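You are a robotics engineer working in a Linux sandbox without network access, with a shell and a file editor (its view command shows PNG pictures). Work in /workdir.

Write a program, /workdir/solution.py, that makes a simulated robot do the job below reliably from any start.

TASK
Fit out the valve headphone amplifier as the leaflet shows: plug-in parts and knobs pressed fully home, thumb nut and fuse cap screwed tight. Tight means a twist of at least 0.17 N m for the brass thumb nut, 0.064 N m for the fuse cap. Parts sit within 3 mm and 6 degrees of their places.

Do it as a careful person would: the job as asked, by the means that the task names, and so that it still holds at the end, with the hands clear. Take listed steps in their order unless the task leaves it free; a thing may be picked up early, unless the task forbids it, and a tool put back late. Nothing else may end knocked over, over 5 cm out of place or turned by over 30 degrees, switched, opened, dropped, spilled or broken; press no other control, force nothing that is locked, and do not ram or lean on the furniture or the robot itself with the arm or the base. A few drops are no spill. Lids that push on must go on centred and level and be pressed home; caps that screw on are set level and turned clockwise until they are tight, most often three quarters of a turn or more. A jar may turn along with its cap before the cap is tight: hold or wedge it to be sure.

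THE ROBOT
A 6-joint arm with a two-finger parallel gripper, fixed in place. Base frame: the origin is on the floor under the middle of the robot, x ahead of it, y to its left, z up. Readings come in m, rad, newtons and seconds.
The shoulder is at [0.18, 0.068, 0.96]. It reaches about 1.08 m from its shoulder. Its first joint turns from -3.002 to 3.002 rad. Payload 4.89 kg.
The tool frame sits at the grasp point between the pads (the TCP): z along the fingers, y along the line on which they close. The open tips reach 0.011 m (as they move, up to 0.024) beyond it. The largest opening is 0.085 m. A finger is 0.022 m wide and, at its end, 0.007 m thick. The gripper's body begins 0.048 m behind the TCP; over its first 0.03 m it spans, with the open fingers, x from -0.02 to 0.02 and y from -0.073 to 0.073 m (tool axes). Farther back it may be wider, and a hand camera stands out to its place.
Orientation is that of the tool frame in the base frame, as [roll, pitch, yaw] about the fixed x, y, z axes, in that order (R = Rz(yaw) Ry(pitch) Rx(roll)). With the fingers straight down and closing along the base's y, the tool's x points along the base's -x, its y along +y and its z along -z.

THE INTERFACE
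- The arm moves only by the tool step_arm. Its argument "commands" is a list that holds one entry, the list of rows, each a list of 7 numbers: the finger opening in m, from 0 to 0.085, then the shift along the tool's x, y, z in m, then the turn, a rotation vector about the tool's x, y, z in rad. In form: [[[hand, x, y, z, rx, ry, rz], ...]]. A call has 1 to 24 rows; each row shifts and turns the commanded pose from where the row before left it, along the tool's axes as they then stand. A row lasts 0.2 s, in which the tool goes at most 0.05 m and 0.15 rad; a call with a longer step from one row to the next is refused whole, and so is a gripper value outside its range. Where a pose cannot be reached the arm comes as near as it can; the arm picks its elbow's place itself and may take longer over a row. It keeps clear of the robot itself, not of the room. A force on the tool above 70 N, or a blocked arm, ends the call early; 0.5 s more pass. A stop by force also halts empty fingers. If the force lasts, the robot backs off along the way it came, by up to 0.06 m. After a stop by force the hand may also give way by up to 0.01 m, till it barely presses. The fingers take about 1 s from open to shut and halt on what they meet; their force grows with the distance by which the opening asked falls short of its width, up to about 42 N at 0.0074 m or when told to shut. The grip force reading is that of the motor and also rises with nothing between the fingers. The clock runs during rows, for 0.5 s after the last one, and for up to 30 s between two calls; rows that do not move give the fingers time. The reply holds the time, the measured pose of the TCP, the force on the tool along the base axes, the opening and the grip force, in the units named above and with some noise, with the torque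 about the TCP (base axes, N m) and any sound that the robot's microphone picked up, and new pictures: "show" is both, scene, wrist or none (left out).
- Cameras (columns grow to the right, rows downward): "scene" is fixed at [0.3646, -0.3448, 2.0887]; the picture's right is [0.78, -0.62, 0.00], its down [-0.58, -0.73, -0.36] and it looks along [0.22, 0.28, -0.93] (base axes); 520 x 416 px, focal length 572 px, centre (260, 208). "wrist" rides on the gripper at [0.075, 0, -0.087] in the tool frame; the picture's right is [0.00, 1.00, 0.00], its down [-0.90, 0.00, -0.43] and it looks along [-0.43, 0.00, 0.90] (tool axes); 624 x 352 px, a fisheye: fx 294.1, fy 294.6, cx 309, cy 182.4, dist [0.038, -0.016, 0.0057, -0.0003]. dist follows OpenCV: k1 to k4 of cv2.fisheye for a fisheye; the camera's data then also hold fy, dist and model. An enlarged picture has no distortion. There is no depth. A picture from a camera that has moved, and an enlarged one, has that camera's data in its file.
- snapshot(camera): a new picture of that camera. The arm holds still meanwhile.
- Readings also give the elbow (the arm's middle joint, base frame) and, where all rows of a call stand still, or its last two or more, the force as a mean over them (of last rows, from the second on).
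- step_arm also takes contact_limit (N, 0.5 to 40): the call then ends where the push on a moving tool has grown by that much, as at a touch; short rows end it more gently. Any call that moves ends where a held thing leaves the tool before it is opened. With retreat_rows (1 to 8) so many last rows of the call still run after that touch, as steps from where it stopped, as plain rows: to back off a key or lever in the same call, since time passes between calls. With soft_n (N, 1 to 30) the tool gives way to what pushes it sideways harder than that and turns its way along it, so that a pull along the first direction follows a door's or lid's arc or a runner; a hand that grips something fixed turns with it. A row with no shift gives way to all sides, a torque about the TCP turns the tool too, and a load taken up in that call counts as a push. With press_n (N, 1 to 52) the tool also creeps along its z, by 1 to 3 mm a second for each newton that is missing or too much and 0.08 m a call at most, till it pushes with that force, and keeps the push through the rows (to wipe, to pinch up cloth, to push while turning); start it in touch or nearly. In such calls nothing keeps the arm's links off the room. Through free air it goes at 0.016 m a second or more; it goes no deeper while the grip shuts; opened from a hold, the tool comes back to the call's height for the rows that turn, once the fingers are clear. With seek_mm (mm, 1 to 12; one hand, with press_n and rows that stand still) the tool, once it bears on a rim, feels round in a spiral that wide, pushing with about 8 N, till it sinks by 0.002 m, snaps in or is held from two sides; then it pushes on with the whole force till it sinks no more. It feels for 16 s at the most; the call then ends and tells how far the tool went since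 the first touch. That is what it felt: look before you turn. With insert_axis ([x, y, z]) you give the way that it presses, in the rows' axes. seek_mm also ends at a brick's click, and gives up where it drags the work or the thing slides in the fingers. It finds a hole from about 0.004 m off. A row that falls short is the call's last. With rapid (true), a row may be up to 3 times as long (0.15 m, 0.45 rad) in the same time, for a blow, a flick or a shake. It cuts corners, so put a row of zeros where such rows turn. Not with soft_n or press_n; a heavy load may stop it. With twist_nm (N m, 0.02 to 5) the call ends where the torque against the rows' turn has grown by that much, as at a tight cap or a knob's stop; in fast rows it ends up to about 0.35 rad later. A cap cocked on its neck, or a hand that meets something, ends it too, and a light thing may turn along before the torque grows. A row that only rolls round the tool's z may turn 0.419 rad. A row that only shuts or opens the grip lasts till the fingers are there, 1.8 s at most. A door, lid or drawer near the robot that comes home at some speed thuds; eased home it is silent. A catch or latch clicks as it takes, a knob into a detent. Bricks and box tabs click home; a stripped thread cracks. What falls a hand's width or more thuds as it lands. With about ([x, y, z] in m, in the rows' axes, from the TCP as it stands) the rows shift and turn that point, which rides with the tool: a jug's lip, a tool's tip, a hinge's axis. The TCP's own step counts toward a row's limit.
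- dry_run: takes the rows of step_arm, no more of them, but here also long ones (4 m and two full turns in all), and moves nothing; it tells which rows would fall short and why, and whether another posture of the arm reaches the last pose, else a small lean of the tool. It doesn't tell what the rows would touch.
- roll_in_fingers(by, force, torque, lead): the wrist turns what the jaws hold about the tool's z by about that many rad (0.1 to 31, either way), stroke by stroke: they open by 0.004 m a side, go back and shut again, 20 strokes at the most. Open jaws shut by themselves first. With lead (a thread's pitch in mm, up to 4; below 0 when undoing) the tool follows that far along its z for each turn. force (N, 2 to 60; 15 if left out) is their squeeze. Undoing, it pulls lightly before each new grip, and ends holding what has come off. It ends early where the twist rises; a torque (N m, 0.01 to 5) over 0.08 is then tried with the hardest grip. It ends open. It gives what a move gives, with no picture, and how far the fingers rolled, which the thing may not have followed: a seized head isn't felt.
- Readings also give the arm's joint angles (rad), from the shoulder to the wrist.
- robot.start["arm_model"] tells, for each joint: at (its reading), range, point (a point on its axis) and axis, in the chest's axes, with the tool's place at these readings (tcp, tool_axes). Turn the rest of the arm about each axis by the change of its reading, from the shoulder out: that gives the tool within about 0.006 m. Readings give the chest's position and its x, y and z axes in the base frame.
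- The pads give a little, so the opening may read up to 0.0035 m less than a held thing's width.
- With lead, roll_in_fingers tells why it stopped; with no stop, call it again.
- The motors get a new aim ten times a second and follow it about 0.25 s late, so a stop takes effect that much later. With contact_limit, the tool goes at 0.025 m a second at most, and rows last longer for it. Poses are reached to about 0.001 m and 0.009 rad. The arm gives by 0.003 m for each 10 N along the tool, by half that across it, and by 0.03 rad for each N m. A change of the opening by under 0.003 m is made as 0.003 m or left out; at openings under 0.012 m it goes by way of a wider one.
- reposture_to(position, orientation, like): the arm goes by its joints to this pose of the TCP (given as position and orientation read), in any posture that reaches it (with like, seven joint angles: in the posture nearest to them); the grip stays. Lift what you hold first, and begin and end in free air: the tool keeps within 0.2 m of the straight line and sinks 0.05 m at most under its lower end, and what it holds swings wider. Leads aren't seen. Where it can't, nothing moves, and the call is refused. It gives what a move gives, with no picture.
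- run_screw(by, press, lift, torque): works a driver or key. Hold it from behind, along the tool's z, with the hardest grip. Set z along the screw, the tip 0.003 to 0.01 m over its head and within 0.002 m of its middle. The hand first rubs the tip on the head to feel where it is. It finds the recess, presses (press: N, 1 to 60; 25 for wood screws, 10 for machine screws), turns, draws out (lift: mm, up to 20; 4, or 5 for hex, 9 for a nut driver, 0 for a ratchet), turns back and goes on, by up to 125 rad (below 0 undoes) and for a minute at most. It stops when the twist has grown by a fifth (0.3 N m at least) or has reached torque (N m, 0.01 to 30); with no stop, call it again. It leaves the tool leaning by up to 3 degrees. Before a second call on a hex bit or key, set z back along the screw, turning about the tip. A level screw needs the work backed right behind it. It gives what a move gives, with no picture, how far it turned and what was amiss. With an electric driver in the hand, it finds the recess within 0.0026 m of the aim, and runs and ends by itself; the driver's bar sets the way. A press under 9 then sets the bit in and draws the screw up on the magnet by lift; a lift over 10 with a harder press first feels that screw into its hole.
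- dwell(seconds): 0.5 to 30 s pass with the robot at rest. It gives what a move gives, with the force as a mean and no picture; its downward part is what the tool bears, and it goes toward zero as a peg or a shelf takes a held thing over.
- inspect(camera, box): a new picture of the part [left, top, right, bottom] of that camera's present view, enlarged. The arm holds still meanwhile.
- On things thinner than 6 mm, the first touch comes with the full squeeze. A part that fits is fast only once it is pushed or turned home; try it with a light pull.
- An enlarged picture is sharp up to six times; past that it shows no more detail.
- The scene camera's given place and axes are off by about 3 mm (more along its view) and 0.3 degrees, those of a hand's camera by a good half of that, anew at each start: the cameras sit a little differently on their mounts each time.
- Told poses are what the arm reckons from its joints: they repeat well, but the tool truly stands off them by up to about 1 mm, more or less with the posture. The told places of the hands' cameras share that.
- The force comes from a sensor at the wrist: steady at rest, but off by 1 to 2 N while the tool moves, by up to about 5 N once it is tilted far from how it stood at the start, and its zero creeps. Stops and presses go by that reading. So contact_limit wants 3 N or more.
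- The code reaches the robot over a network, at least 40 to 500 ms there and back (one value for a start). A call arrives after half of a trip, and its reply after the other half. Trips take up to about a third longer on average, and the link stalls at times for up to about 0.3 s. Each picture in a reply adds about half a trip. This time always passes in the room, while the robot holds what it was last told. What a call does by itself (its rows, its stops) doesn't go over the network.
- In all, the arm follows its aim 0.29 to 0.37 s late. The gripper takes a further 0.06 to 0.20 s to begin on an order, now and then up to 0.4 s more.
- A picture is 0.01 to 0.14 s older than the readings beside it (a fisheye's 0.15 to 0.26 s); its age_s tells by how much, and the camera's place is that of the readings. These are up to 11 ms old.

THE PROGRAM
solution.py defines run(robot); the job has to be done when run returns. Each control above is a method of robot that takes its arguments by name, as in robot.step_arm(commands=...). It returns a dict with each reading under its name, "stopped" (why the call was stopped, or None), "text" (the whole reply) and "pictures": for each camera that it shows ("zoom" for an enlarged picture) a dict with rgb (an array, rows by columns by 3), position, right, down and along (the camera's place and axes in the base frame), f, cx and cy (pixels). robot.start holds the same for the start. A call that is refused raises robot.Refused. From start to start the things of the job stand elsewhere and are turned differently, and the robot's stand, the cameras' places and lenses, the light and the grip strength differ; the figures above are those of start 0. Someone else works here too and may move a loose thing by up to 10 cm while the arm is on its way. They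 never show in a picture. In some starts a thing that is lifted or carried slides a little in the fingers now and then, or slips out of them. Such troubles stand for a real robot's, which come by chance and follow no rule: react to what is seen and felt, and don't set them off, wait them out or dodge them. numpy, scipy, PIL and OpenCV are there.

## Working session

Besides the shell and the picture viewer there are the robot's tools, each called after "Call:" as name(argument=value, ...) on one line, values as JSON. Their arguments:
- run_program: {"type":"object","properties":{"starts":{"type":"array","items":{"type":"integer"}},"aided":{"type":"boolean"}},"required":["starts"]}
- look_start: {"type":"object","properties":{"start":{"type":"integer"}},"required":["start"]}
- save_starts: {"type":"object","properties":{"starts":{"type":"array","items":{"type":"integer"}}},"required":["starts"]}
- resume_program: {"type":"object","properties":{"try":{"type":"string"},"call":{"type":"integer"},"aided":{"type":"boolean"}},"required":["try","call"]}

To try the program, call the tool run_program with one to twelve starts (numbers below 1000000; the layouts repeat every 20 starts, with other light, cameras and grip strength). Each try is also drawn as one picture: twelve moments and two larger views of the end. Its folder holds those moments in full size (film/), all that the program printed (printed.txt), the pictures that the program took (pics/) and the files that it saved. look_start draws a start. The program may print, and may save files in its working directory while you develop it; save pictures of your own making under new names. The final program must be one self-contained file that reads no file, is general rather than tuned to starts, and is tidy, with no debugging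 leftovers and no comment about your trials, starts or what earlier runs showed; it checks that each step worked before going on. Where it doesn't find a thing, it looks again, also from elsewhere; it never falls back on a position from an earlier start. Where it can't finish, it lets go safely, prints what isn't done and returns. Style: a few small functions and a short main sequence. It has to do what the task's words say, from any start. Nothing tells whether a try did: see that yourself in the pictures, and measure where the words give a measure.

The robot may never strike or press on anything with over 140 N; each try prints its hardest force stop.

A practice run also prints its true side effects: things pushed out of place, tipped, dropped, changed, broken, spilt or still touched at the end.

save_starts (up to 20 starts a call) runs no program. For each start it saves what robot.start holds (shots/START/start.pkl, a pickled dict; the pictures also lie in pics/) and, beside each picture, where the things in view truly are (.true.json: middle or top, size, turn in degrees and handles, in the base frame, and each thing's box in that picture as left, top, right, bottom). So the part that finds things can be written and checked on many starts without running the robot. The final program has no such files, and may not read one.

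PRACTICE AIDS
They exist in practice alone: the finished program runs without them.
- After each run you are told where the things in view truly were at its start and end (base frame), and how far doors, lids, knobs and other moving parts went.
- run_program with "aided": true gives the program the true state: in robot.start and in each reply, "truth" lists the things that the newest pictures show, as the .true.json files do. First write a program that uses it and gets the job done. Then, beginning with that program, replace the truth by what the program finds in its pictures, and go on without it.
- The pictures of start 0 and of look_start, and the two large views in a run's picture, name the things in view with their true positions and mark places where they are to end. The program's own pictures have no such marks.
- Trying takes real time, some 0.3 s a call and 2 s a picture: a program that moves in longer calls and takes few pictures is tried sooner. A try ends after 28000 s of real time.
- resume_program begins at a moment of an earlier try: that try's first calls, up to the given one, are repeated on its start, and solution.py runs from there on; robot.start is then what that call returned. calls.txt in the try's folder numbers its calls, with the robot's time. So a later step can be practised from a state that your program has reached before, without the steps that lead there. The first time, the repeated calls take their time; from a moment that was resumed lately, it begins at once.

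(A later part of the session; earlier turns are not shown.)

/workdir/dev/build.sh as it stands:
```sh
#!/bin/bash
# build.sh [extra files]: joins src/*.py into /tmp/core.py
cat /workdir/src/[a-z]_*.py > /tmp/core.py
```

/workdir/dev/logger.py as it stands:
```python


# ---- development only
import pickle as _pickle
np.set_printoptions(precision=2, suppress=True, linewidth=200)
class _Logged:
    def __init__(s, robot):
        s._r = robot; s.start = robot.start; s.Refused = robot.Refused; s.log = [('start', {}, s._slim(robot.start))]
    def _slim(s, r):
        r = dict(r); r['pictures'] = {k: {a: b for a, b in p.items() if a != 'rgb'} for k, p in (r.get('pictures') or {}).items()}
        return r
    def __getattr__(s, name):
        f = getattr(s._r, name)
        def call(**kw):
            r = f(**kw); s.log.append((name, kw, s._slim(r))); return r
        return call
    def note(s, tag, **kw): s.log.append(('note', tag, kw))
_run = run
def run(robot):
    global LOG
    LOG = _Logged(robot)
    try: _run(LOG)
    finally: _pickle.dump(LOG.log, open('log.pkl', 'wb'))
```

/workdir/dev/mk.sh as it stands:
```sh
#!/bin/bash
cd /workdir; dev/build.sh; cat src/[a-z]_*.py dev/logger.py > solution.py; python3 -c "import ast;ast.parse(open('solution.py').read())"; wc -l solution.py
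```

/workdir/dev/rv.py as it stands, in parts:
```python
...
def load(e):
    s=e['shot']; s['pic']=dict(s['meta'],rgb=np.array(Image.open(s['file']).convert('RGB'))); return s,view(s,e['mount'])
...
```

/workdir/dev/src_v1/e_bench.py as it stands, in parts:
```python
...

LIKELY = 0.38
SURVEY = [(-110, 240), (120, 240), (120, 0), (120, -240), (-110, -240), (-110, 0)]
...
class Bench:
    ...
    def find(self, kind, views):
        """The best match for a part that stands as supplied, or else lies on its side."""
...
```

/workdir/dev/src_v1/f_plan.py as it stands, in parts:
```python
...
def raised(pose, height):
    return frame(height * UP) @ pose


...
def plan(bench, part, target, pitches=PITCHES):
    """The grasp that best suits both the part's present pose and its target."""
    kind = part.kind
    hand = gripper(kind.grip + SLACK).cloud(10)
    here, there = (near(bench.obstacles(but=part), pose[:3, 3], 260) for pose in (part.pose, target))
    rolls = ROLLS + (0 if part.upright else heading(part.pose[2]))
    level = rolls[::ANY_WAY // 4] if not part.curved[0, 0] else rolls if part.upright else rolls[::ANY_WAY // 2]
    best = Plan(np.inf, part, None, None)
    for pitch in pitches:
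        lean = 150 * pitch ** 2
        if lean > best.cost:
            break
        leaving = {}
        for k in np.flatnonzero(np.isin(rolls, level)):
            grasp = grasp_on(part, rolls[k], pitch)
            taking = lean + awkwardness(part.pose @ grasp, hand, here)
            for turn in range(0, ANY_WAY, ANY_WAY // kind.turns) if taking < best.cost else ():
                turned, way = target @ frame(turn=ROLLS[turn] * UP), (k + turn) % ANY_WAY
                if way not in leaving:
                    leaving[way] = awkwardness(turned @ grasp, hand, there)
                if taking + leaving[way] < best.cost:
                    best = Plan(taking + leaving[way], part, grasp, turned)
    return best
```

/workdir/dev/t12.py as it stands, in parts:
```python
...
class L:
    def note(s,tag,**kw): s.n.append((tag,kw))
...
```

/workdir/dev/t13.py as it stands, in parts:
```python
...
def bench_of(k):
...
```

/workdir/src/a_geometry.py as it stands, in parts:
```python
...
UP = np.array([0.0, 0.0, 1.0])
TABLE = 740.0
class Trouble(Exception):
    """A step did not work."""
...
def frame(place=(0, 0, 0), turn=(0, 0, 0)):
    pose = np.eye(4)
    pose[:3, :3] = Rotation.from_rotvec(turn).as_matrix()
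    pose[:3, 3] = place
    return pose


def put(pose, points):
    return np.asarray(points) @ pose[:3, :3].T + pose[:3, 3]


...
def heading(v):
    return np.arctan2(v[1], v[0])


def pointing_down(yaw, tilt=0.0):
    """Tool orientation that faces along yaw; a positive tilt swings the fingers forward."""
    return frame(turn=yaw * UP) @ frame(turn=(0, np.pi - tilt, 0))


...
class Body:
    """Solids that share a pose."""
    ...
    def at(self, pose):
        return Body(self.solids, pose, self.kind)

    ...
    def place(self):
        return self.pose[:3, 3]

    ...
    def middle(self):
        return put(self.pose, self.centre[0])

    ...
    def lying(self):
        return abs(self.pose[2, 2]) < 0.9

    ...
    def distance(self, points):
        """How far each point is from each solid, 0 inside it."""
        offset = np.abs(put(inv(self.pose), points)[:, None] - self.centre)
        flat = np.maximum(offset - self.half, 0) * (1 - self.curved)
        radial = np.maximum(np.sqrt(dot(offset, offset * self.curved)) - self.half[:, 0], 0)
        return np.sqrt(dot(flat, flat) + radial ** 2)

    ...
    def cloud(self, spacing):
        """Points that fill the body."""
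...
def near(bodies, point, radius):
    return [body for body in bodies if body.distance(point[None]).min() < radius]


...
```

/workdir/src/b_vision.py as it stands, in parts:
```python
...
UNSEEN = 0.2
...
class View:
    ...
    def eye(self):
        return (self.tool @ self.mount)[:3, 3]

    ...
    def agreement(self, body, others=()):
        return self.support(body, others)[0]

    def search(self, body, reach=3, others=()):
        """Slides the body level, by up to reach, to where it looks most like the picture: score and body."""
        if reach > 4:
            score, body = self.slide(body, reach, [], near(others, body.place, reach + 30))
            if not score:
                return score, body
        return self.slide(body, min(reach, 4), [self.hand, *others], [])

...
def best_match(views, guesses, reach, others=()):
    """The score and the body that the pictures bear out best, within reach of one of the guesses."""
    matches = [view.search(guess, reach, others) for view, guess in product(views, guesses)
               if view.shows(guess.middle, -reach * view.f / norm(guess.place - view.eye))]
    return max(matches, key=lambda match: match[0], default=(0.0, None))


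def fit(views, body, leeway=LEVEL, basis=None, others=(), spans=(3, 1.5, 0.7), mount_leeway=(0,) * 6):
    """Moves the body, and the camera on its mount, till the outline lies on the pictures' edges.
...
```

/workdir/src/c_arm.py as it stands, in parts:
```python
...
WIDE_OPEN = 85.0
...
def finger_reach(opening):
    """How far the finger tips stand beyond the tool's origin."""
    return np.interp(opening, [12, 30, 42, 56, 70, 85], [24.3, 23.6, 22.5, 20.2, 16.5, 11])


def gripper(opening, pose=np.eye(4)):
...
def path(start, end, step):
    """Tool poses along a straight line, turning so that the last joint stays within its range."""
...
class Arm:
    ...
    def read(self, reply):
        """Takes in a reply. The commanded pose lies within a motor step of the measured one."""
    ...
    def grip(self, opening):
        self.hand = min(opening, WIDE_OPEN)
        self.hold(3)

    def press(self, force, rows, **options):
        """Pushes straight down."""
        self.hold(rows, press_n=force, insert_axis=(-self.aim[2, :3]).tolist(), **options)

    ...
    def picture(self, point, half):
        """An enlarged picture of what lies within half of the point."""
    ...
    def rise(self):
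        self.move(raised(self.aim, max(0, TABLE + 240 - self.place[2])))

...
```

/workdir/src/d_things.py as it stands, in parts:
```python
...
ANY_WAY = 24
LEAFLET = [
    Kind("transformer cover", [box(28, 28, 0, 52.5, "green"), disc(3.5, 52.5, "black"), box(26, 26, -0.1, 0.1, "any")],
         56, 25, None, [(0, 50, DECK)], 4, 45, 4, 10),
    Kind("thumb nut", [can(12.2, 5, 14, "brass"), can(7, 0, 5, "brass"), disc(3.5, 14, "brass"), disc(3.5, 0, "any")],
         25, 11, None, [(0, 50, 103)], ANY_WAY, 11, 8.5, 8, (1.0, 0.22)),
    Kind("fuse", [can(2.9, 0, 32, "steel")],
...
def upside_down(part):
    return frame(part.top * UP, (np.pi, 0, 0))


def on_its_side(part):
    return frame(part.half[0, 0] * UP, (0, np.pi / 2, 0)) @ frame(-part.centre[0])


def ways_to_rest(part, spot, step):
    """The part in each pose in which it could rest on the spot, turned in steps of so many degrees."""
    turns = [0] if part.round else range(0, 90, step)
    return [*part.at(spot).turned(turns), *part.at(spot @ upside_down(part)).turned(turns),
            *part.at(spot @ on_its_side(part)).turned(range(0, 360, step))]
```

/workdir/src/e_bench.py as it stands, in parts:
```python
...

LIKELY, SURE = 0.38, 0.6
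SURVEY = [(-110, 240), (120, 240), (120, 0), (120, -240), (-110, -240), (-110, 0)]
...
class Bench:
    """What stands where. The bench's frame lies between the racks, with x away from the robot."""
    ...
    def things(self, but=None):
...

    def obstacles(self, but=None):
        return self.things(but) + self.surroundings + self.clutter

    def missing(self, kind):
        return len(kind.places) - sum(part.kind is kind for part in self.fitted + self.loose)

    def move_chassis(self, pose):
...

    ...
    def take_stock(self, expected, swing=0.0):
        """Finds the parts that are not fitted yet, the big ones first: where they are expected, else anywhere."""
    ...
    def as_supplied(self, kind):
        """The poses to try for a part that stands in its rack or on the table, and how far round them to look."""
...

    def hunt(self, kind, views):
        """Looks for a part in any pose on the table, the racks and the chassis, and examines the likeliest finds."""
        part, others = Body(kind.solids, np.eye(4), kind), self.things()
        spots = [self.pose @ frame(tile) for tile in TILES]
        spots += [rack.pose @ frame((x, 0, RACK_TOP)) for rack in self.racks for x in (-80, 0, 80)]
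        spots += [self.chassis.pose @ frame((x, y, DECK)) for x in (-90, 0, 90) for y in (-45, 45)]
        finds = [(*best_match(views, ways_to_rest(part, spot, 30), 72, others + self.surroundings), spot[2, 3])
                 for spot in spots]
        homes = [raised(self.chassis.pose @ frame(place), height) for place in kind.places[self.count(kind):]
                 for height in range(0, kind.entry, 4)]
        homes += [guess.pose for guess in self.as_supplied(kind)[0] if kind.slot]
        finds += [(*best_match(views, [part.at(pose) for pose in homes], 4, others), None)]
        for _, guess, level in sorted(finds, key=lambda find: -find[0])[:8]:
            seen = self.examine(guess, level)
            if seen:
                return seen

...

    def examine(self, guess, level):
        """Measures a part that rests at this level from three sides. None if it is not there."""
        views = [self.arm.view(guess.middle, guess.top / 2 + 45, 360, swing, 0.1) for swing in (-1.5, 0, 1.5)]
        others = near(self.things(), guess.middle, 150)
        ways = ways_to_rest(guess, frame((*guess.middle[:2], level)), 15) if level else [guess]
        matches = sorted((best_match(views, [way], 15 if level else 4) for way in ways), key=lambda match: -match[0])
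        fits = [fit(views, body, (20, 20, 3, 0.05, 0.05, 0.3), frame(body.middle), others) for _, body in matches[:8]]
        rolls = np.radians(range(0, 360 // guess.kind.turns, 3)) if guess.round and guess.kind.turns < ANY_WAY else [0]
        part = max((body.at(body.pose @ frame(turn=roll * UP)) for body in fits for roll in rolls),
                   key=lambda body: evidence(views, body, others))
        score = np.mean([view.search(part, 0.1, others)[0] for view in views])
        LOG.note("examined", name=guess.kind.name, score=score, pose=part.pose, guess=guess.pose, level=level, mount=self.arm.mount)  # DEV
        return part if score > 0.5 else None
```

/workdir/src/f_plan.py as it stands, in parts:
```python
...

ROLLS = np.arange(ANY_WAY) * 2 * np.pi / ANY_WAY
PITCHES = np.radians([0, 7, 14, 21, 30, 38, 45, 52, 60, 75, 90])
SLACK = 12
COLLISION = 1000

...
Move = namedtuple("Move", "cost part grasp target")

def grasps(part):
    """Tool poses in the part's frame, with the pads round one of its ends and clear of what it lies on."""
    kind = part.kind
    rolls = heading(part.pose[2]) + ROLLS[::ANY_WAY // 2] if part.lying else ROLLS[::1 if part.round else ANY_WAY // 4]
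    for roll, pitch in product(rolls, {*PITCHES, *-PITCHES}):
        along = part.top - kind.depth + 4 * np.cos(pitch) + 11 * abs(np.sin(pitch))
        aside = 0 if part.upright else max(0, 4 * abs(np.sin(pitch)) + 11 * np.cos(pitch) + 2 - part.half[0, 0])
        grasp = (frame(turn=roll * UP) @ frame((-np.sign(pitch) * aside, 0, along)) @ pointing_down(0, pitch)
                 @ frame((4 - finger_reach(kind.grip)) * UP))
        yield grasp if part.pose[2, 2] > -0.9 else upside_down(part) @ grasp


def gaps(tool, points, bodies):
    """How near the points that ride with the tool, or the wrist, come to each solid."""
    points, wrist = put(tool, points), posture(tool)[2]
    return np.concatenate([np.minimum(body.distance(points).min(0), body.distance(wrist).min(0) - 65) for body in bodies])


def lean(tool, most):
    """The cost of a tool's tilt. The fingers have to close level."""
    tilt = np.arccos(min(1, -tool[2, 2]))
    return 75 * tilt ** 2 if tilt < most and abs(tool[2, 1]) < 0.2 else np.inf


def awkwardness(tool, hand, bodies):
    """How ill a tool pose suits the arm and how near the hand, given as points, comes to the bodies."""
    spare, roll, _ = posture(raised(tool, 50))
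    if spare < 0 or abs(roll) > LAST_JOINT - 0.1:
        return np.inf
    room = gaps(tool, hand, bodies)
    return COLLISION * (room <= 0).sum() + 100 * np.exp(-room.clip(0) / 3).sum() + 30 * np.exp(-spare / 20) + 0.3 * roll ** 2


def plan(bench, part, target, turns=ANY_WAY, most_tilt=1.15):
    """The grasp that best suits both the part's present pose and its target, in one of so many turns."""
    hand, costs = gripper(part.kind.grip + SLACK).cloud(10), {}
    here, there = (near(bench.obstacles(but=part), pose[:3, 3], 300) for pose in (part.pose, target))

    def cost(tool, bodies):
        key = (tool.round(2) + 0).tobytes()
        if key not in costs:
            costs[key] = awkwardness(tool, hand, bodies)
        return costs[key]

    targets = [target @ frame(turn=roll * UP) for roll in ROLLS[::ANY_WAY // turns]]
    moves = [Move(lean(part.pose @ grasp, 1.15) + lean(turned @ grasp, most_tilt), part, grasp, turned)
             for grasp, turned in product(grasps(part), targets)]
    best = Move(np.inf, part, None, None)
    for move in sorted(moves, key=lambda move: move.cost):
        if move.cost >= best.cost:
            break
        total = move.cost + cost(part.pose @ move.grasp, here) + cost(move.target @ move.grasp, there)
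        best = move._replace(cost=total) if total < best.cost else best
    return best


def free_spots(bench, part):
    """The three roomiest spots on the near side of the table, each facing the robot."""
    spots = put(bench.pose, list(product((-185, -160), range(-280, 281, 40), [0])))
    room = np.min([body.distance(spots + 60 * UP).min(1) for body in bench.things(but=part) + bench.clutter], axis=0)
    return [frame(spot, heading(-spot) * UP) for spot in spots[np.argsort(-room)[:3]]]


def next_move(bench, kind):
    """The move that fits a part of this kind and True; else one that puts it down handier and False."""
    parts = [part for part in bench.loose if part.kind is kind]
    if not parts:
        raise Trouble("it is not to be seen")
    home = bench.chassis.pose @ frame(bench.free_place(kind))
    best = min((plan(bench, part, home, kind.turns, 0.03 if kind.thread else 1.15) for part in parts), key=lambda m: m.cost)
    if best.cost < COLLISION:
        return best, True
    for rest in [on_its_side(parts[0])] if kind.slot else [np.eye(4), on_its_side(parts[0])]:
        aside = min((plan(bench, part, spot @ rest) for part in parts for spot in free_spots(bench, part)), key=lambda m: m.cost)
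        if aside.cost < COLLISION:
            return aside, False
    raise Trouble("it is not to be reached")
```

```bash
cd /workdir; python3 - <<'E'
s=open('src/e_bench.py').read()
s=s.replace('''    def missing(self, kind):
        return len(kind.places) - sum(part.kind is kind for part in self.fitted + self.loose)
''','''    def homes(self, kind):
        """The places for this kind of part that are still empty."""
        taken = sum(part.kind is kind for part in self.fitted)
        return [self.chassis.pose @ frame(place) for place in kind.places[taken:]]

    def missing(self, kind):
        return len(self.homes(kind)) > sum(part.kind is kind for part in self.loose)
''')
s=s.replace("LIKELY, SURE = 0.38, 0.6","LIKELY = 0.38")
old=s[s.index("        homes = [raised(self.chassis"):s.index("    def examine")]
new='''        seats = [part.at(raised(home, height)) for home in self.homes(kind) for height in range(0, kind.entry, 4)]
        finds.append((*best_match(views, seats + (self.as_supplied(kind)[0] if kind.slot else []), 4, others), None))
        tried = []
        for score, guess, level in sorted(finds, key=lambda find: -find[0]):
            if score > UNSEEN and len(tried) < 6 and not near(tried, guess.middle, 5):
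                tried.append(guess)
                if seen := self.examine(guess, level):
                    return seen

'''
s=s.replace(old,new)
open('src/e_bench.py','w').write(s)
s=open('src/f_plan.py').read()
s=s.replace("home = bench.chassis.pose @ frame(bench.free_place(kind))","home = bench.homes(kind)[0]")
open('src/f_plan.py','w').write(s)
E
cat > src/g_work.py <<'E'


# ---------------------------------------------------------------- handling

ATTEMPTS = 8


def travel(bench, goal, load=None):
    """Takes the tool up, across and down to the goal, just high enough to clear everything."""
    arm, bodies = bench.arm, bench.obstacles()
    points = gripper(max(arm.hand, arm.opening)).cloud(10)
    points = np.vstack([points, load.cloud(8)]) if load else points
    for height in np.arange(TABLE + 110, TABLE + 300, 15):
        start, end = (raised(pose, max(0, height - pose[2, 3])) for pose in (arm.aim, goal))
        if all(gaps(pose, points, near(bodies, pose[:3, 3], 300)).min() > 14 for pose in path(start, end, 20)):
            break
    LOG.note("travel", height=height)  # DEV
    if not arm.move(start, end, goal, step=25 if load else 45):
        raise Trouble(arm.reply["stopped"])


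def holding(arm, kind):
    return arm.hand == 0 and abs(arm.opening - kind.grip) < 2.5


def check_hold(arm, kind):
    if not holding(arm, kind):
        raise Trouble("it is not in the fingers")


def let_go(arm, kind):
    arm.grip(kind.grip + SLACK)
    arm.move(raised(arm.aim, kind.depth + 35), step=20)


def close_up(arm, part):
    return arm.picture(put(part.pose, part.top / 2 * UP), part.top / 2 + 35)


def pick(bench, part, grasp):
    """Measures the part from close by, grips and lifts it. Gives the part as held, in the tool's frame."""
    arm, kind = bench.arm, part.kind
    arm.hand = kind.grip + SLACK
    travel(bench, raised(part.pose @ grasp, kind.depth + 35))
    bench.loose.remove(part)
    view, others = close_up(arm, part), bench.things()
    seen = view.search(part, 4, others)[1]
    seen = fit([view], seen, (20, 20, 0, 0, 0, 0.3 * (part.lying or not part.round)), frame(seen.middle), others)
    LOG.note("pick", name=kind.name, score=view.agreement(seen, others), was=part.pose, seen=seen.pose, mount=arm.mount)  # DEV
    if view.agreement(seen, others) < 0.55:
        raise Trouble("it is not where it was")
    part.pose = seen.pose
    LOG.note("fitted", pose=part.pose)  # DEV
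    arm.move(raised(part.pose @ grasp, kind.depth + 8))
    if not arm.move(part.pose @ grasp, contact_limit=6):
        raise Trouble("the fingers met something")
    arm.grip(0)
    check_hold(arm, kind)
    held = part.at(inv(arm.tool) @ part.pose)
    held.pose[1, 3] -= held.middle[1]
    if not arm.move(raised(arm.aim, kind.entry + 15 if kind.slot else 20), step=10, contact_limit=15):
        raise Trouble(arm.reply["stopped"])
    return held


def in_hand(arm, held):
    """Looks how far the part has slid up or down between the fingers."""
    check_hold(arm, held.kind)
    part = held.at(arm.tool @ held.pose)
    view = arm.picture(put(part.pose, (part.top / 2 - 5) * UP), part.top / 2 + 30)
    basis = frame(part.place, heading(arm.tool[:3, 1]) * UP)
    tries = [fit([view], part.at(raised(part.pose, -slid)), (1, 0, 5, 0, 0, 0), basis, spans=(2, 1, 0.6))
             for slid in range(-9, held.kind.depth, 3)]
    seen = max(tries, key=lambda body: view.agreement(body) - 0.01 * norm(body.place - part.place))
    LOG.note("hand", name=held.kind.name, score=view.agreement(part), after=view.agreement(seen), held=held.pose, seen=inv(arm.tool) @ seen.pose)  # DEV
    return held.at(inv(arm.tool) @ raised(part.pose, seen.place[2] - part.place[2]))


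def set_down(bench, held, target):
    """Lowers the held part till it rests, and lets go of it."""
    arm, tool = bench.arm, target @ inv(held.pose)
    travel(bench, raised(tool, held.kind.entry + 15 if held.kind.slot else 20), held)
    arm.move(raised(tool, -9), step=2.5, contact_limit=4)
    arm.press(1, 3)
    let_go(arm, held.kind)
    arm.rise()


def recheck_chassis(bench, point, load):
    """Measures the chassis again from close by. Gives the change of its pose."""
    view, others = bench.arm.picture(point, 100), [load, *bench.things(but=bench.chassis)]
    seen = fit([view], bench.chassis, (3, 3, 0, 0, 0, 0.01), frame(point), others)
    LOG.note("chassis", score=view.agreement(seen, others), was=bench.chassis.pose, seen=seen.pose, point=point)  # DEV
    if view.agreement(seen, others) < 0.5:
        raise Trouble("the chassis is not where it was")
    return bench.move_chassis(seen.pose)


def seat(arm, held, target):
    """Lowers the held part into its place, feeling for the way in, and pushes it."""
    kind, home = held.kind, target @ inv(held.pose)
    arm.move(raised(home, kind.entry + 4))
    arm.move(raised(home, -2), step=2.5, contact_limit=4)
    LOG.note("touch", gap=arm.place[2] - home[2, 3])  # DEV
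    for feeling in ({}, {"seek_mm": 4}):
        if arm.place[2] - home[2, 3] > kind.sunk:
            arm.press(min(kind.push, 12), 8, **feeling)
            LOG.note("touch", gap=arm.place[2] - home[2, 3] + 100 * len(feeling))  # DEV
    check_hold(arm, kind)
    if arm.place[2] - home[2, 3] > kind.sunk:
        raise Trouble("it does not go in")
    if kind.push > 12:
        arm.press(kind.push, 10)
    arm.press(2, 5)
    LOG.note("seat", name=kind.name, off=arm.place - home[:3, 3], heard=arm.heard)  # DEV


def thumb(arm, part):
    """Presses on the part's top with the shut finger tips."""
    top = arm.aim.copy()
    tips = put(top, [(x, 0, finger_reach(0)) for x in (0, -11, 11)])
    lowest = tips[:, 2].min()
    top[:3, 3] += put(part.pose, part.top * UP) - (*tips[tips[:, 2] < lowest + 6].mean(0)[:2], lowest)
    arm.grip(0)
    arm.move(raised(top, part.kind.entry + 3))
    arm.press(36, 25)
    proud = arm.place[2] - top[2, 3]
    arm.press(2, 5)
    LOG.note("thumb", off=arm.place - top[:3, 3], heard=arm.heard)  # DEV
    arm.move(raised(top, 35), step=20)
    arm.grip(part.kind.grip + SLACK)
    if proud > 1.5 and "snap" not in arm.heard:
        raise Trouble("it does not go home")


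def tighten(arm, kind):
    pitch, torque = kind.thread
    for _ in range(4):
        arm.read(arm.robot.roll_in_fingers(by=31, force=30, torque=torque, lead=pitch))
        if "torque asked for" in (arm.reply["stopped"] or ""):
            return
    raise Trouble("it does not tighten")


def confirm(bench, part):
    """Looks whether the part sits in its place."""
    view, others = close_up(bench.arm, part), bench.things()
    seen = fit([view], part, (1, 0, 5, 0, 0, 0), frame(part.place, heading(bench.arm.tool[:3, 1]) * UP), others)
    LOG.note("done", name=part.kind.name, score=view.agreement(part, others), after=view.agreement(seen, others), pose=part.pose, dz=seen.place[2] - part.place[2])  # DEV
    if view.agreement(seen, others) < 0.55:
        raise Trouble("it does not sit in its place")
    bench.fitted.append(part)


def install(bench, held, target):
    arm, kind = bench.arm, held.kind
    travel(bench, raised(target @ inv(held.pose), kind.entry + 20), held)
    held = in_hand(arm, held)
    target = recheck_chassis(bench, target[:3, 3], held.at(arm.tool @ held.pose)) @ target
    arm.heard = ""
    seat(arm, held, target)
    if kind.thread:
        tighten(arm, kind)
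    let_go(arm, kind)
    if kind.push > 12 and "snap" not in arm.heard:
        thumb(arm, held.at(target))
    confirm(bench, held.at(target))


def advance(bench, kind):
    """Fits a part of this kind, or puts it down so that it can be fitted next time."""
    move, final = next_move(bench, kind)
    LOG.note("plan", name=kind.name, cost=move.cost, grasp=move.grasp, target=move.target, final=final)  # DEV
    held = pick(bench, move.part, move.grasp)
    if not final:
        set_down(bench, held, move.target)
        bench.loose += filter(None, [bench.examine(held.at(move.target), TABLE)])
        return
    try:
        install(bench, held, move.target)
    except Trouble:
        if holding(bench.arm, kind):
            set_down(bench, held, move.part.pose)
        raise


def recover(bench, kind, swing):
    """Takes the open hand up and looks at everything afresh."""
    arm, standing = bench.arm, [part for part in bench.loose if part.upright]
    arm.grip(kind.grip + SLACK)
    arm.rise()
    arm.hand = WIDE_OPEN
    bench.take_stock(lambda sought: ([part for part in standing if part.kind is sought], 5), swing)


def fit_all(bench, kind):
    for attempt in range(ATTEMPTS):
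        try:
            advance(bench, kind)
        except Trouble as trouble:
            print(f"{kind.name}: {trouble}")
            LOG.note("trouble", name=kind.name, what=str(trouble))  # DEV
            recover(bench, kind, (0, 0.6, -0.6)[attempt % 3])
        if not bench.homes(kind):
            return
    raise Trouble(f"the {kind.name} cannot be fitted")


def run(robot):
    arm, to_do = Arm(robot), list(LEAFLET)
    try:
        bench = Bench(arm)
        while to_do:
            fit_all(bench, to_do[0])
            to_do.pop(0)
    except Trouble as trouble:
        print(f"Stopped, as {trouble}. Not done: {', '.join(kind.name for kind in to_do)}.")
    arm.rise()
E
dev/mk.sh; cat dev/t13.py | head -50
```

```text
1075 solution.py
from logs import *
from lay import layout
import time
from multiprocessing import Pool
def bench_of(k):
    T,B=layout(k); b=C.Bench.__new__(C.Bench); b.pose=B; b.fitted=[]; b.clutter=[C.Body([C.can(14,0,60)],B@C.frame((x,-330,0))) for x in(-112,-42)]
    bodies=[x for x in map(body_of,T) if x is not None]
    b.chassis=[x for x in bodies if x.kind is None][0]; b.loose=[x for x in bodies if x.kind]
    for p in b.loose:
        if p.kind.turns==24: p.pose[:3,:3]=B[:3,:3]
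    for t in T:
        if t['name']=='capacitor' and t['tilt']>80: b.lying=t
    b.racks=[C.Body(C.RACK,B@C.frame((0,y,0))) for y in(215,-215)]
    b.surroundings=[C.Body(C.STAND,B@C.frame((145,-80 if k in(6,12,13,16) else 40 if k==14 else 0,5),(0,-np.pi/3,0))),C.Body(C.SURROUNDINGS,B)]
    return b
def gap(tool,op,bodies):
    P=C.put(tool,C.gripper(op).cloud(3)); return min(b.distance(P).min() for b in bodies)
def one(k):
    b=bench_of(k); out=[]; t0=time.time()
    for kind in C.LEAFLET:
        for place in kind.places:
            target=b.chassis.pose@C.frame(place)
            plans=[C.plan(b,p,target,[0] if kind.thread else C.PITCHES) for p in b.loose if p.kind is kind]
            if not plans: b.fitted.append(C.Body(kind.solids,target,kind)); continue
            pl=min(plans,key=lambda p:p.cost)
            if pl.grasp is None: out.append(kind.name+' NONE')
            else:
                obs=C.near(b.things(pl.part)+b.clutter+b.surroundings[:1],pl.part.place,250); o2=C.near(b.obstacles(pl.part),target[:3,3],250)
                g1,g2=gap(pl.part.pose@pl.grasp,kind.grip+12,obs),gap(pl.target@pl.grasp,kind.grip+12,o2); pitch=np.degrees(np.arccos(-pl.grasp[2,2]))
                if min(g1,g2)<5 or pitch>10 or pl.cost>100: out.append('%s c%.0f p%.0f g%.0f/%.0f'%(kind.name[:3]+kind.name[-1],pl.cost,pitch,g1,g2))
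            b.loose.remove(pl.part); b.fitted.append(pl.part.at(target))
    return '%d %.0fs '%(k,time.time()-t0)+' | '.join(out)
if __name__=='__main__':
  with Pool(2) as p:
    for r in p.imap(one,range(20)): print(r)
```

```bash
cd /workdir; python3 - <<'E'
s=open('src/g_work.py').read()
old=s[s.index("    if not final:\n"):s.index("def recover")]
new='''    try:
        (install if final else set_down)(bench, held, move.target)
    except Trouble:
        if holding(bench.arm, kind):
            set_down(bench, held, move.part.pose)
        raise
    if not final:
        bench.loose += filter(None, [bench.examine(held.at(move.target), TABLE)])


'''
s=s.replace(old,new)
open('src/g_work.py','w').write(s)
E
dev/mk.sh; cd dev; cat > t14.py <<'E'
from t13 import *
def chain(b,kind):
    out=[]
    for n in range(5):
        try: m,final=C.next_move(b,kind)
        except C.Trouble as t: return out+['FAIL'],None
        t1,t2=(np.degrees(np.arccos(min(1,-(p@m.grasp)[2,2]))) for p in(m.part.pose,m.target))
        out.append('c%.0f %.0f/%.0f'%(m.cost,t1,t2)); b.loose.remove(m.part)
        if final: return out,m.part.at(m.target)
        b.loose.append(m.part.at(m.target))
    return out+['LOOP'],None
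def one(k):
    b=bench_of(k); out=[]; t0=time.time(); rng=np.random.default_rng(k); mode=sys.argv[1]
    for kind in C.LEAFLET:
        P=C.Body(kind.solids,np.eye(4),kind)
        for n,place in enumerate(kind.places):
            home=b.homes(kind)[0]; mine=[p for p in b.loose if p.kind is kind]
            if not mine:
                if kind.name=='capacitor' and hasattr(b,'lying'): spot=C.frame((*(1000*np.array(b.lying['centre'][:2])),774))
                else: b.fitted.append(P.at(home)); continue
                keep=list(b.loose)
                for y in range(0,360,45):
                    b.loose=keep+[P.at(spot@C.frame(turn=np.radians(y)*C.UP)@C.on_its_side(P)@C.frame(turn=rng.normal(0,.2)*C.UP))]
                    if mode=='n': out.append('\n   lying y%d '%y+' > '.join(chain(b,kind)[0]))
                b.loose=keep; b.fitted.append(P.at(home)); continue
            if mode=='d' and n==len(kind.places)-1 and rng.random()<0.5:
                keep=list(b.loose); rest=[p for p in keep if p is not mine[0]]; b.loose=rest
                for _ in range(200):
                    xy=mine[0].place+rng.random()*(home[:3,3]-mine[0].place)+rng.normal(0,30,3)
                    deck=b.chassis.distance(np.array([[*xy[:2],780]]))[0,0]==0
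                    ways=C.ways_to_rest(P,C.frame((*xy[:2],790 if deck else 740),rng.random()*6*C.UP),90)
                    w=ways[rng.integers(len(ways))]
                    if kind.slot and not w.lying: continue
                    if w.lying and w.round: w=w.at(w.pose@C.frame(turn=rng.random()*6*C.UP))
                    if min(o.distance(w.cloud(5)+0.5*C.UP).min() for o in b.obstacles())>0: break
                b.loose=rest+[w]; r=chain(b,kind)[0]
                out.append('\n   %s %s %s: '%(kind.name,'deck' if deck else 'table','lying' if w.lying else 'up' if w.upright else 'inv')+' > '.join(r)); b.loose=keep
            r,p=chain(b,kind)
            if mode=='n' and (len(r)>1 or p is None or int(r[0].split()[0][1:])>60): out.append(kind.name+' '+' > '.join(r)+' |')
            b.fitted.append(P.at(home))
    return '%d %.0fs '%(k,time.time()-t0)+' '.join(out)
if __name__=='__main__':
  with Pool(2) as p:
    for r in p.imap(one,range(int(sys.argv[2]))): print(r)
E
time python3 t14.py n 20
```

```text
1073 solution.py
0 19s 
1 15s 
2 20s 
3 17s 
4 17s 
5 17s 
6 21s fuse cap c19 7/7 > c7 0/0 |
7 22s 
8 17s 
9 19s 
10 20s 
11 20s 
   lying y0 c11 0/0 > c132 38/52 
   lying y45 c131 30/60 
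   lying y90 c128 30/60 
   lying y135 c135 38/52 
   lying y180 c134 38/52 
   lying y225 c121 38/52 
   lying y270 c27 0/7 > c132 38/52 
   lying y315 c12 0/1 > c132 38/52
12 24s 
13 23s 
   lying y0 FAIL 
   lying y45 c32 0/10 > c170 38/52 
   lying y90 FAIL 
   lying y135 c197 30/60 
   lying y180 c129 30/60 
   lying y225 c128 30/60 
   lying y270 c129 30/60 
   lying y315 c148 30/60
14 20s 
15 23s 
   lying y0 c13 0/1 > c141 45/45 
   lying y45 c21 0/4 > c141 45/45 
   lying y90 c227 30/60 
   lying y135 c134 38/52 
   lying y180 c131 38/52 
   lying y225 c131 38/52 
   lying y270 c127 45/45 
   lying y315 FAIL
16 23s 
17 19s 
   lying y0 FAIL 
   lying y45 c105 38/52 
   lying y90 c135 30/60 
   lying y135 c134 30/60 
   lying y180 c158 38/52 
   lying y225 c210 30/60 
   lying y270 c25 0/6 > c134 38/52 
   lying y315 c17 0/5 > c134 38/52
18 15s 
19 17s /tmp/core.py:778: RuntimeWarning: invalid value encountered in arccos
  tilt = np.arccos(min(1, -tool[2, 2]))

real	3m17.484s
user	5m56.754s
sys	0m30.395s
```

```bash
cd /workdir; python3 - <<'E'
s=open('src/f_plan.py').read()
old=s[s.index("def grasps"):s.index("def gaps")]
new='''def grasps(part):
    """Tool poses in the part's frame, with the pads round one of its ends and clear of what it lies on."""
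    kind = part.kind
    for pitch, end in product(np.r_[PITCHES, -PITCHES[1:]], (np.eye(4), upside_down(part))):
        along = part.top - kind.depth + 4 * np.cos(pitch) + 11 * abs(np.sin(pitch))
        aside = 0 if part.upright else max(0, 4 * abs(np.sin(pitch)) + 11 * np.cos(pitch) + 2 - part.half[0, 0])
        grasp = (frame((-np.sign(pitch) * aside, 0, along)) @ pointing_down(0, pitch)
                 @ frame((4 - finger_reach(kind.grip)) * UP))
        if part.lying:
            yield from end @ frame(turn=heading((part.pose @ end)[2]) * UP) @ TURNS[::ANY_WAY // 2] @ grasp
        else:
            yield from end @ TURNS[::1 if part.round else ANY_WAY // 4] @ grasp


'''
s=s.replace(old,new)
s=s.replace("ROLLS = np.arange(ANY_WAY) * 2 * np.pi / ANY_WAY\n","TURNS = np.array([frame(turn=2 * np.pi * k / ANY_WAY * UP) for k in range(ANY_WAY)])\n")
old=s[s.index("def lean"):s.index("def awkwardness")]
new='''def lean(tools, most):
    """The cost of each tool pose's tilt. The fingers have to close level."""
    tilt = np.arccos(np.clip(-tools[..., 2, 2], -1, 1))
    return np.where((tilt < most) & (np.abs(tools[..., 2, 1]) < 0.2), 75 * tilt ** 2, np.inf)


'''
s=s.replace(old,new)
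old=s[s.index("    targets = [target @ frame"):s.index("def free_spots")]
new='''    holds, targets = np.array(list(grasps(part))), target @ TURNS[::ANY_WAY // turns]
    leans = lean(part.pose @ holds, MOST_TILT) + lean(targets[:, None] @ holds, most_tilt)
    best = Move(np.inf, part, None, None)
    for turn, hold in zip(*np.unravel_index(leans.argsort(None), leans.shape)):
        if leans[turn, hold] >= best.cost:
            break
        total = leans[turn, hold] + cost(part.pose @ holds[hold], here) + cost(targets[turn] @ holds[hold], there)
        if total < best.cost:
            best = Move(total, part, holds[hold], targets[turn])
    return best


'''
s=s.replace(old,new)
s=s.replace("most_tilt=1.15","most_tilt=MOST_TILT").replace("else 1.15","else MOST_TILT").replace("SLACK = 12\n","MOST_TILT = 1.15\nSLACK = 12\n")
s=s.replace("pose[:3, 3], 300) for pose in (part.pose, target))","pose[:3, 3], 260) for pose in (part.pose, target))")
open('src/f_plan.py','w').write(s)
E
dev/mk.sh; cd dev; cat > prof.py <<'E'
import cProfile,pstats,sys
sys.argv=['x','n']
import t14
pr=cProfile.Profile(); pr.enable(); print(t14.one(13)); pr.disable(); pstats.Stats(pr).sort_stats('cumtime').print_stats(14)
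E
python3 prof.py | cut -c1-140
```

```text
1076 solution.py
13 20s 
   lying y0 c19 0/6 > c128 30/60 
   lying y45 c32 0/10 > c170 38/52 
   lying y90 c16 0/4 > c128 30/60 
   lying y135 c197 30/60 
   lying y180 c129 30/60 
   lying y225 c128 30/60 
   lying y270 c129 30/60 
   lying y315 c148 30/60
         4718203 function calls (4718191 primitive calls) in 19.793 seconds

   Ordered by: cumulative time
   List reduced from 249 to 14 due to restriction <14>

   ncalls  tottime  percall  cumtime  percall filename:lineno(function)
        1    0.001    0.001   19.793   19.793 /workdir/dev/t14.py:12(one)
       22    0.001    0.000   19.789    0.899 /workdir/dev/t14.py:2(chain)
       25    0.000    0.000   19.787    0.791 /tmp/core.py:824(next_move)
       84    0.000    0.000   19.786    0.236 {built-in method builtins.min}
       38    0.129    0.003   19.783    0.521 /tmp/core.py:794(plan)
    62056    0.099    0.000   19.441    0.000 /tmp/core.py:799(cost)
     3462    0.055    0.000   19.220    0.006 /tmp/core.py:785(awkwardness)
       54    0.000    0.000   18.850    0.349 /tmp/core.py:830(<genexpr>)
     2785    0.154    0.000   18.534    0.007 /tmp/core.py:773(gaps)
    87287    8.490    0.000   16.074    0.000 /tmp/core.py:148(distance)
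   174574    5.608    0.000    5.884    0.000 /tmp/core.py:45(dot)
    87301    0.034    0.000    2.007    0.000 {method 'min' of 'numpy.ndarray' objects}
   101302    1.978    0.000    1.978    0.000 {method 'reduce' of 'numpy.ufunc' objects}
```

```bash
cd /workdir/dev; time python3 t14.py d 20 > /tmp/d.txt; grep -c ":" /tmp/d.txt; grep -E "FAIL|LOOP|>.*>" /tmp/d.txt; grep -vE "FAIL|LOOP|>.*>" /tmp/d.txt | grep : | head -24
```

```text
92
   jack adapter deck lying: FAIL
   capacitor table lying: FAIL 
   large valve table lying: FAIL
   transformer cover table inv: FAIL 
   thumb nut deck lying: c184 15/16 > c161 30/60 > c52 0/0 
   jack adapter table lying: FAIL
   thumb nut deck inv: c174 52/38 > c161 30/60 > c52 0/0 
   small valve table lying: FAIL 
   capacitor deck lying: FAIL 
   knob table lying: FAIL
   small valve deck lying: c320 15/15 > c14 0/0 > c140 45/45 
   large valve deck lying: FAIL
   transformer cover table inv: FAIL 
   small valve table lying: FAIL 
   fuse cap deck lying: FAIL 
   thumb nut table inv: FAIL 
   capacitor deck lying: FAIL 
   large valve table lying: FAIL 
   small valve deck lying: FAIL 
   thumb nut table inv: c167 52/38 > c161 30/60 > c52 0/0 
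   fuse deck lying: FAIL 
   capacitor table lying: FAIL 
   small valve deck lying: FAIL 
   valve screen table inv: FAIL
   small valve table lying: FAIL 
   jack adapter table lying: FAIL
   thumb nut table lying: c66 0/2 > c161 30/60 > c52 0/0 
   capacitor deck lying: FAIL 
   large valve deck lying: FAIL 
   jack adapter table lying: FAIL
   fuse deck lying: FAIL 
   fuse cap deck lying: FAIL 
   jack adapter table lying: FAIL
   thumb nut table lying: c13 0/2 > c162 30/60 > c52 0/0 
   small valve deck lying: c36 0/7 > c14 0/0 > c139 45/45 
   knob table lying: FAIL
   thumb nut table lying: FAIL 
   fuse cap deck lying: FAIL 
   thumb nut table lying: FAIL 
   thumb nut table lying: c214 30/60 > c52 0/0 
   capacitor deck lying: c19 0/3 > c130 30/60 
   small valve deck lying: c164 30/60 
   valve screen deck lying: c114 38/52 
   fuse cap table up: c20 0/0 
   small valve deck lying: c40 0/3 > c139 45/45 
   valve screen table up: c5 0/0 
   fuse deck lying: c171 38/52 
   capacitor table lying: c189 30/60 
   knob deck lying: c154 30/60 
   transformer cover table lying: c99 45/45 
   valve screen table up: c5 0/0
   large valve table lying: c317 0/4 > c104 38/52 
   capacitor table lying: c34 0/6 > c138 30/60 
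   valve screen table lying: c59 15/18 > c115 38/52 
   knob deck inv: c399 60/30 > c132 38/52
   thumb nut table lying: c231 60/30 > c52 0/0 
   capacitor deck lying: c143 30/60 
   small valve table lying: c64 0/11 > c137 45/45 
   large valve deck lying: c127 15/15 > c105 38/52
   capacitor deck lying: c170 30/60 
   valve screen table up: c4 0/0 
   jack adapter deck lying: c151 15/15 > c143 45/45
   thumb nut deck lying: c257 38/52 > c52 0/0 
real	4m35.581s
user	8m42.568s
sys	0m0.556s
```

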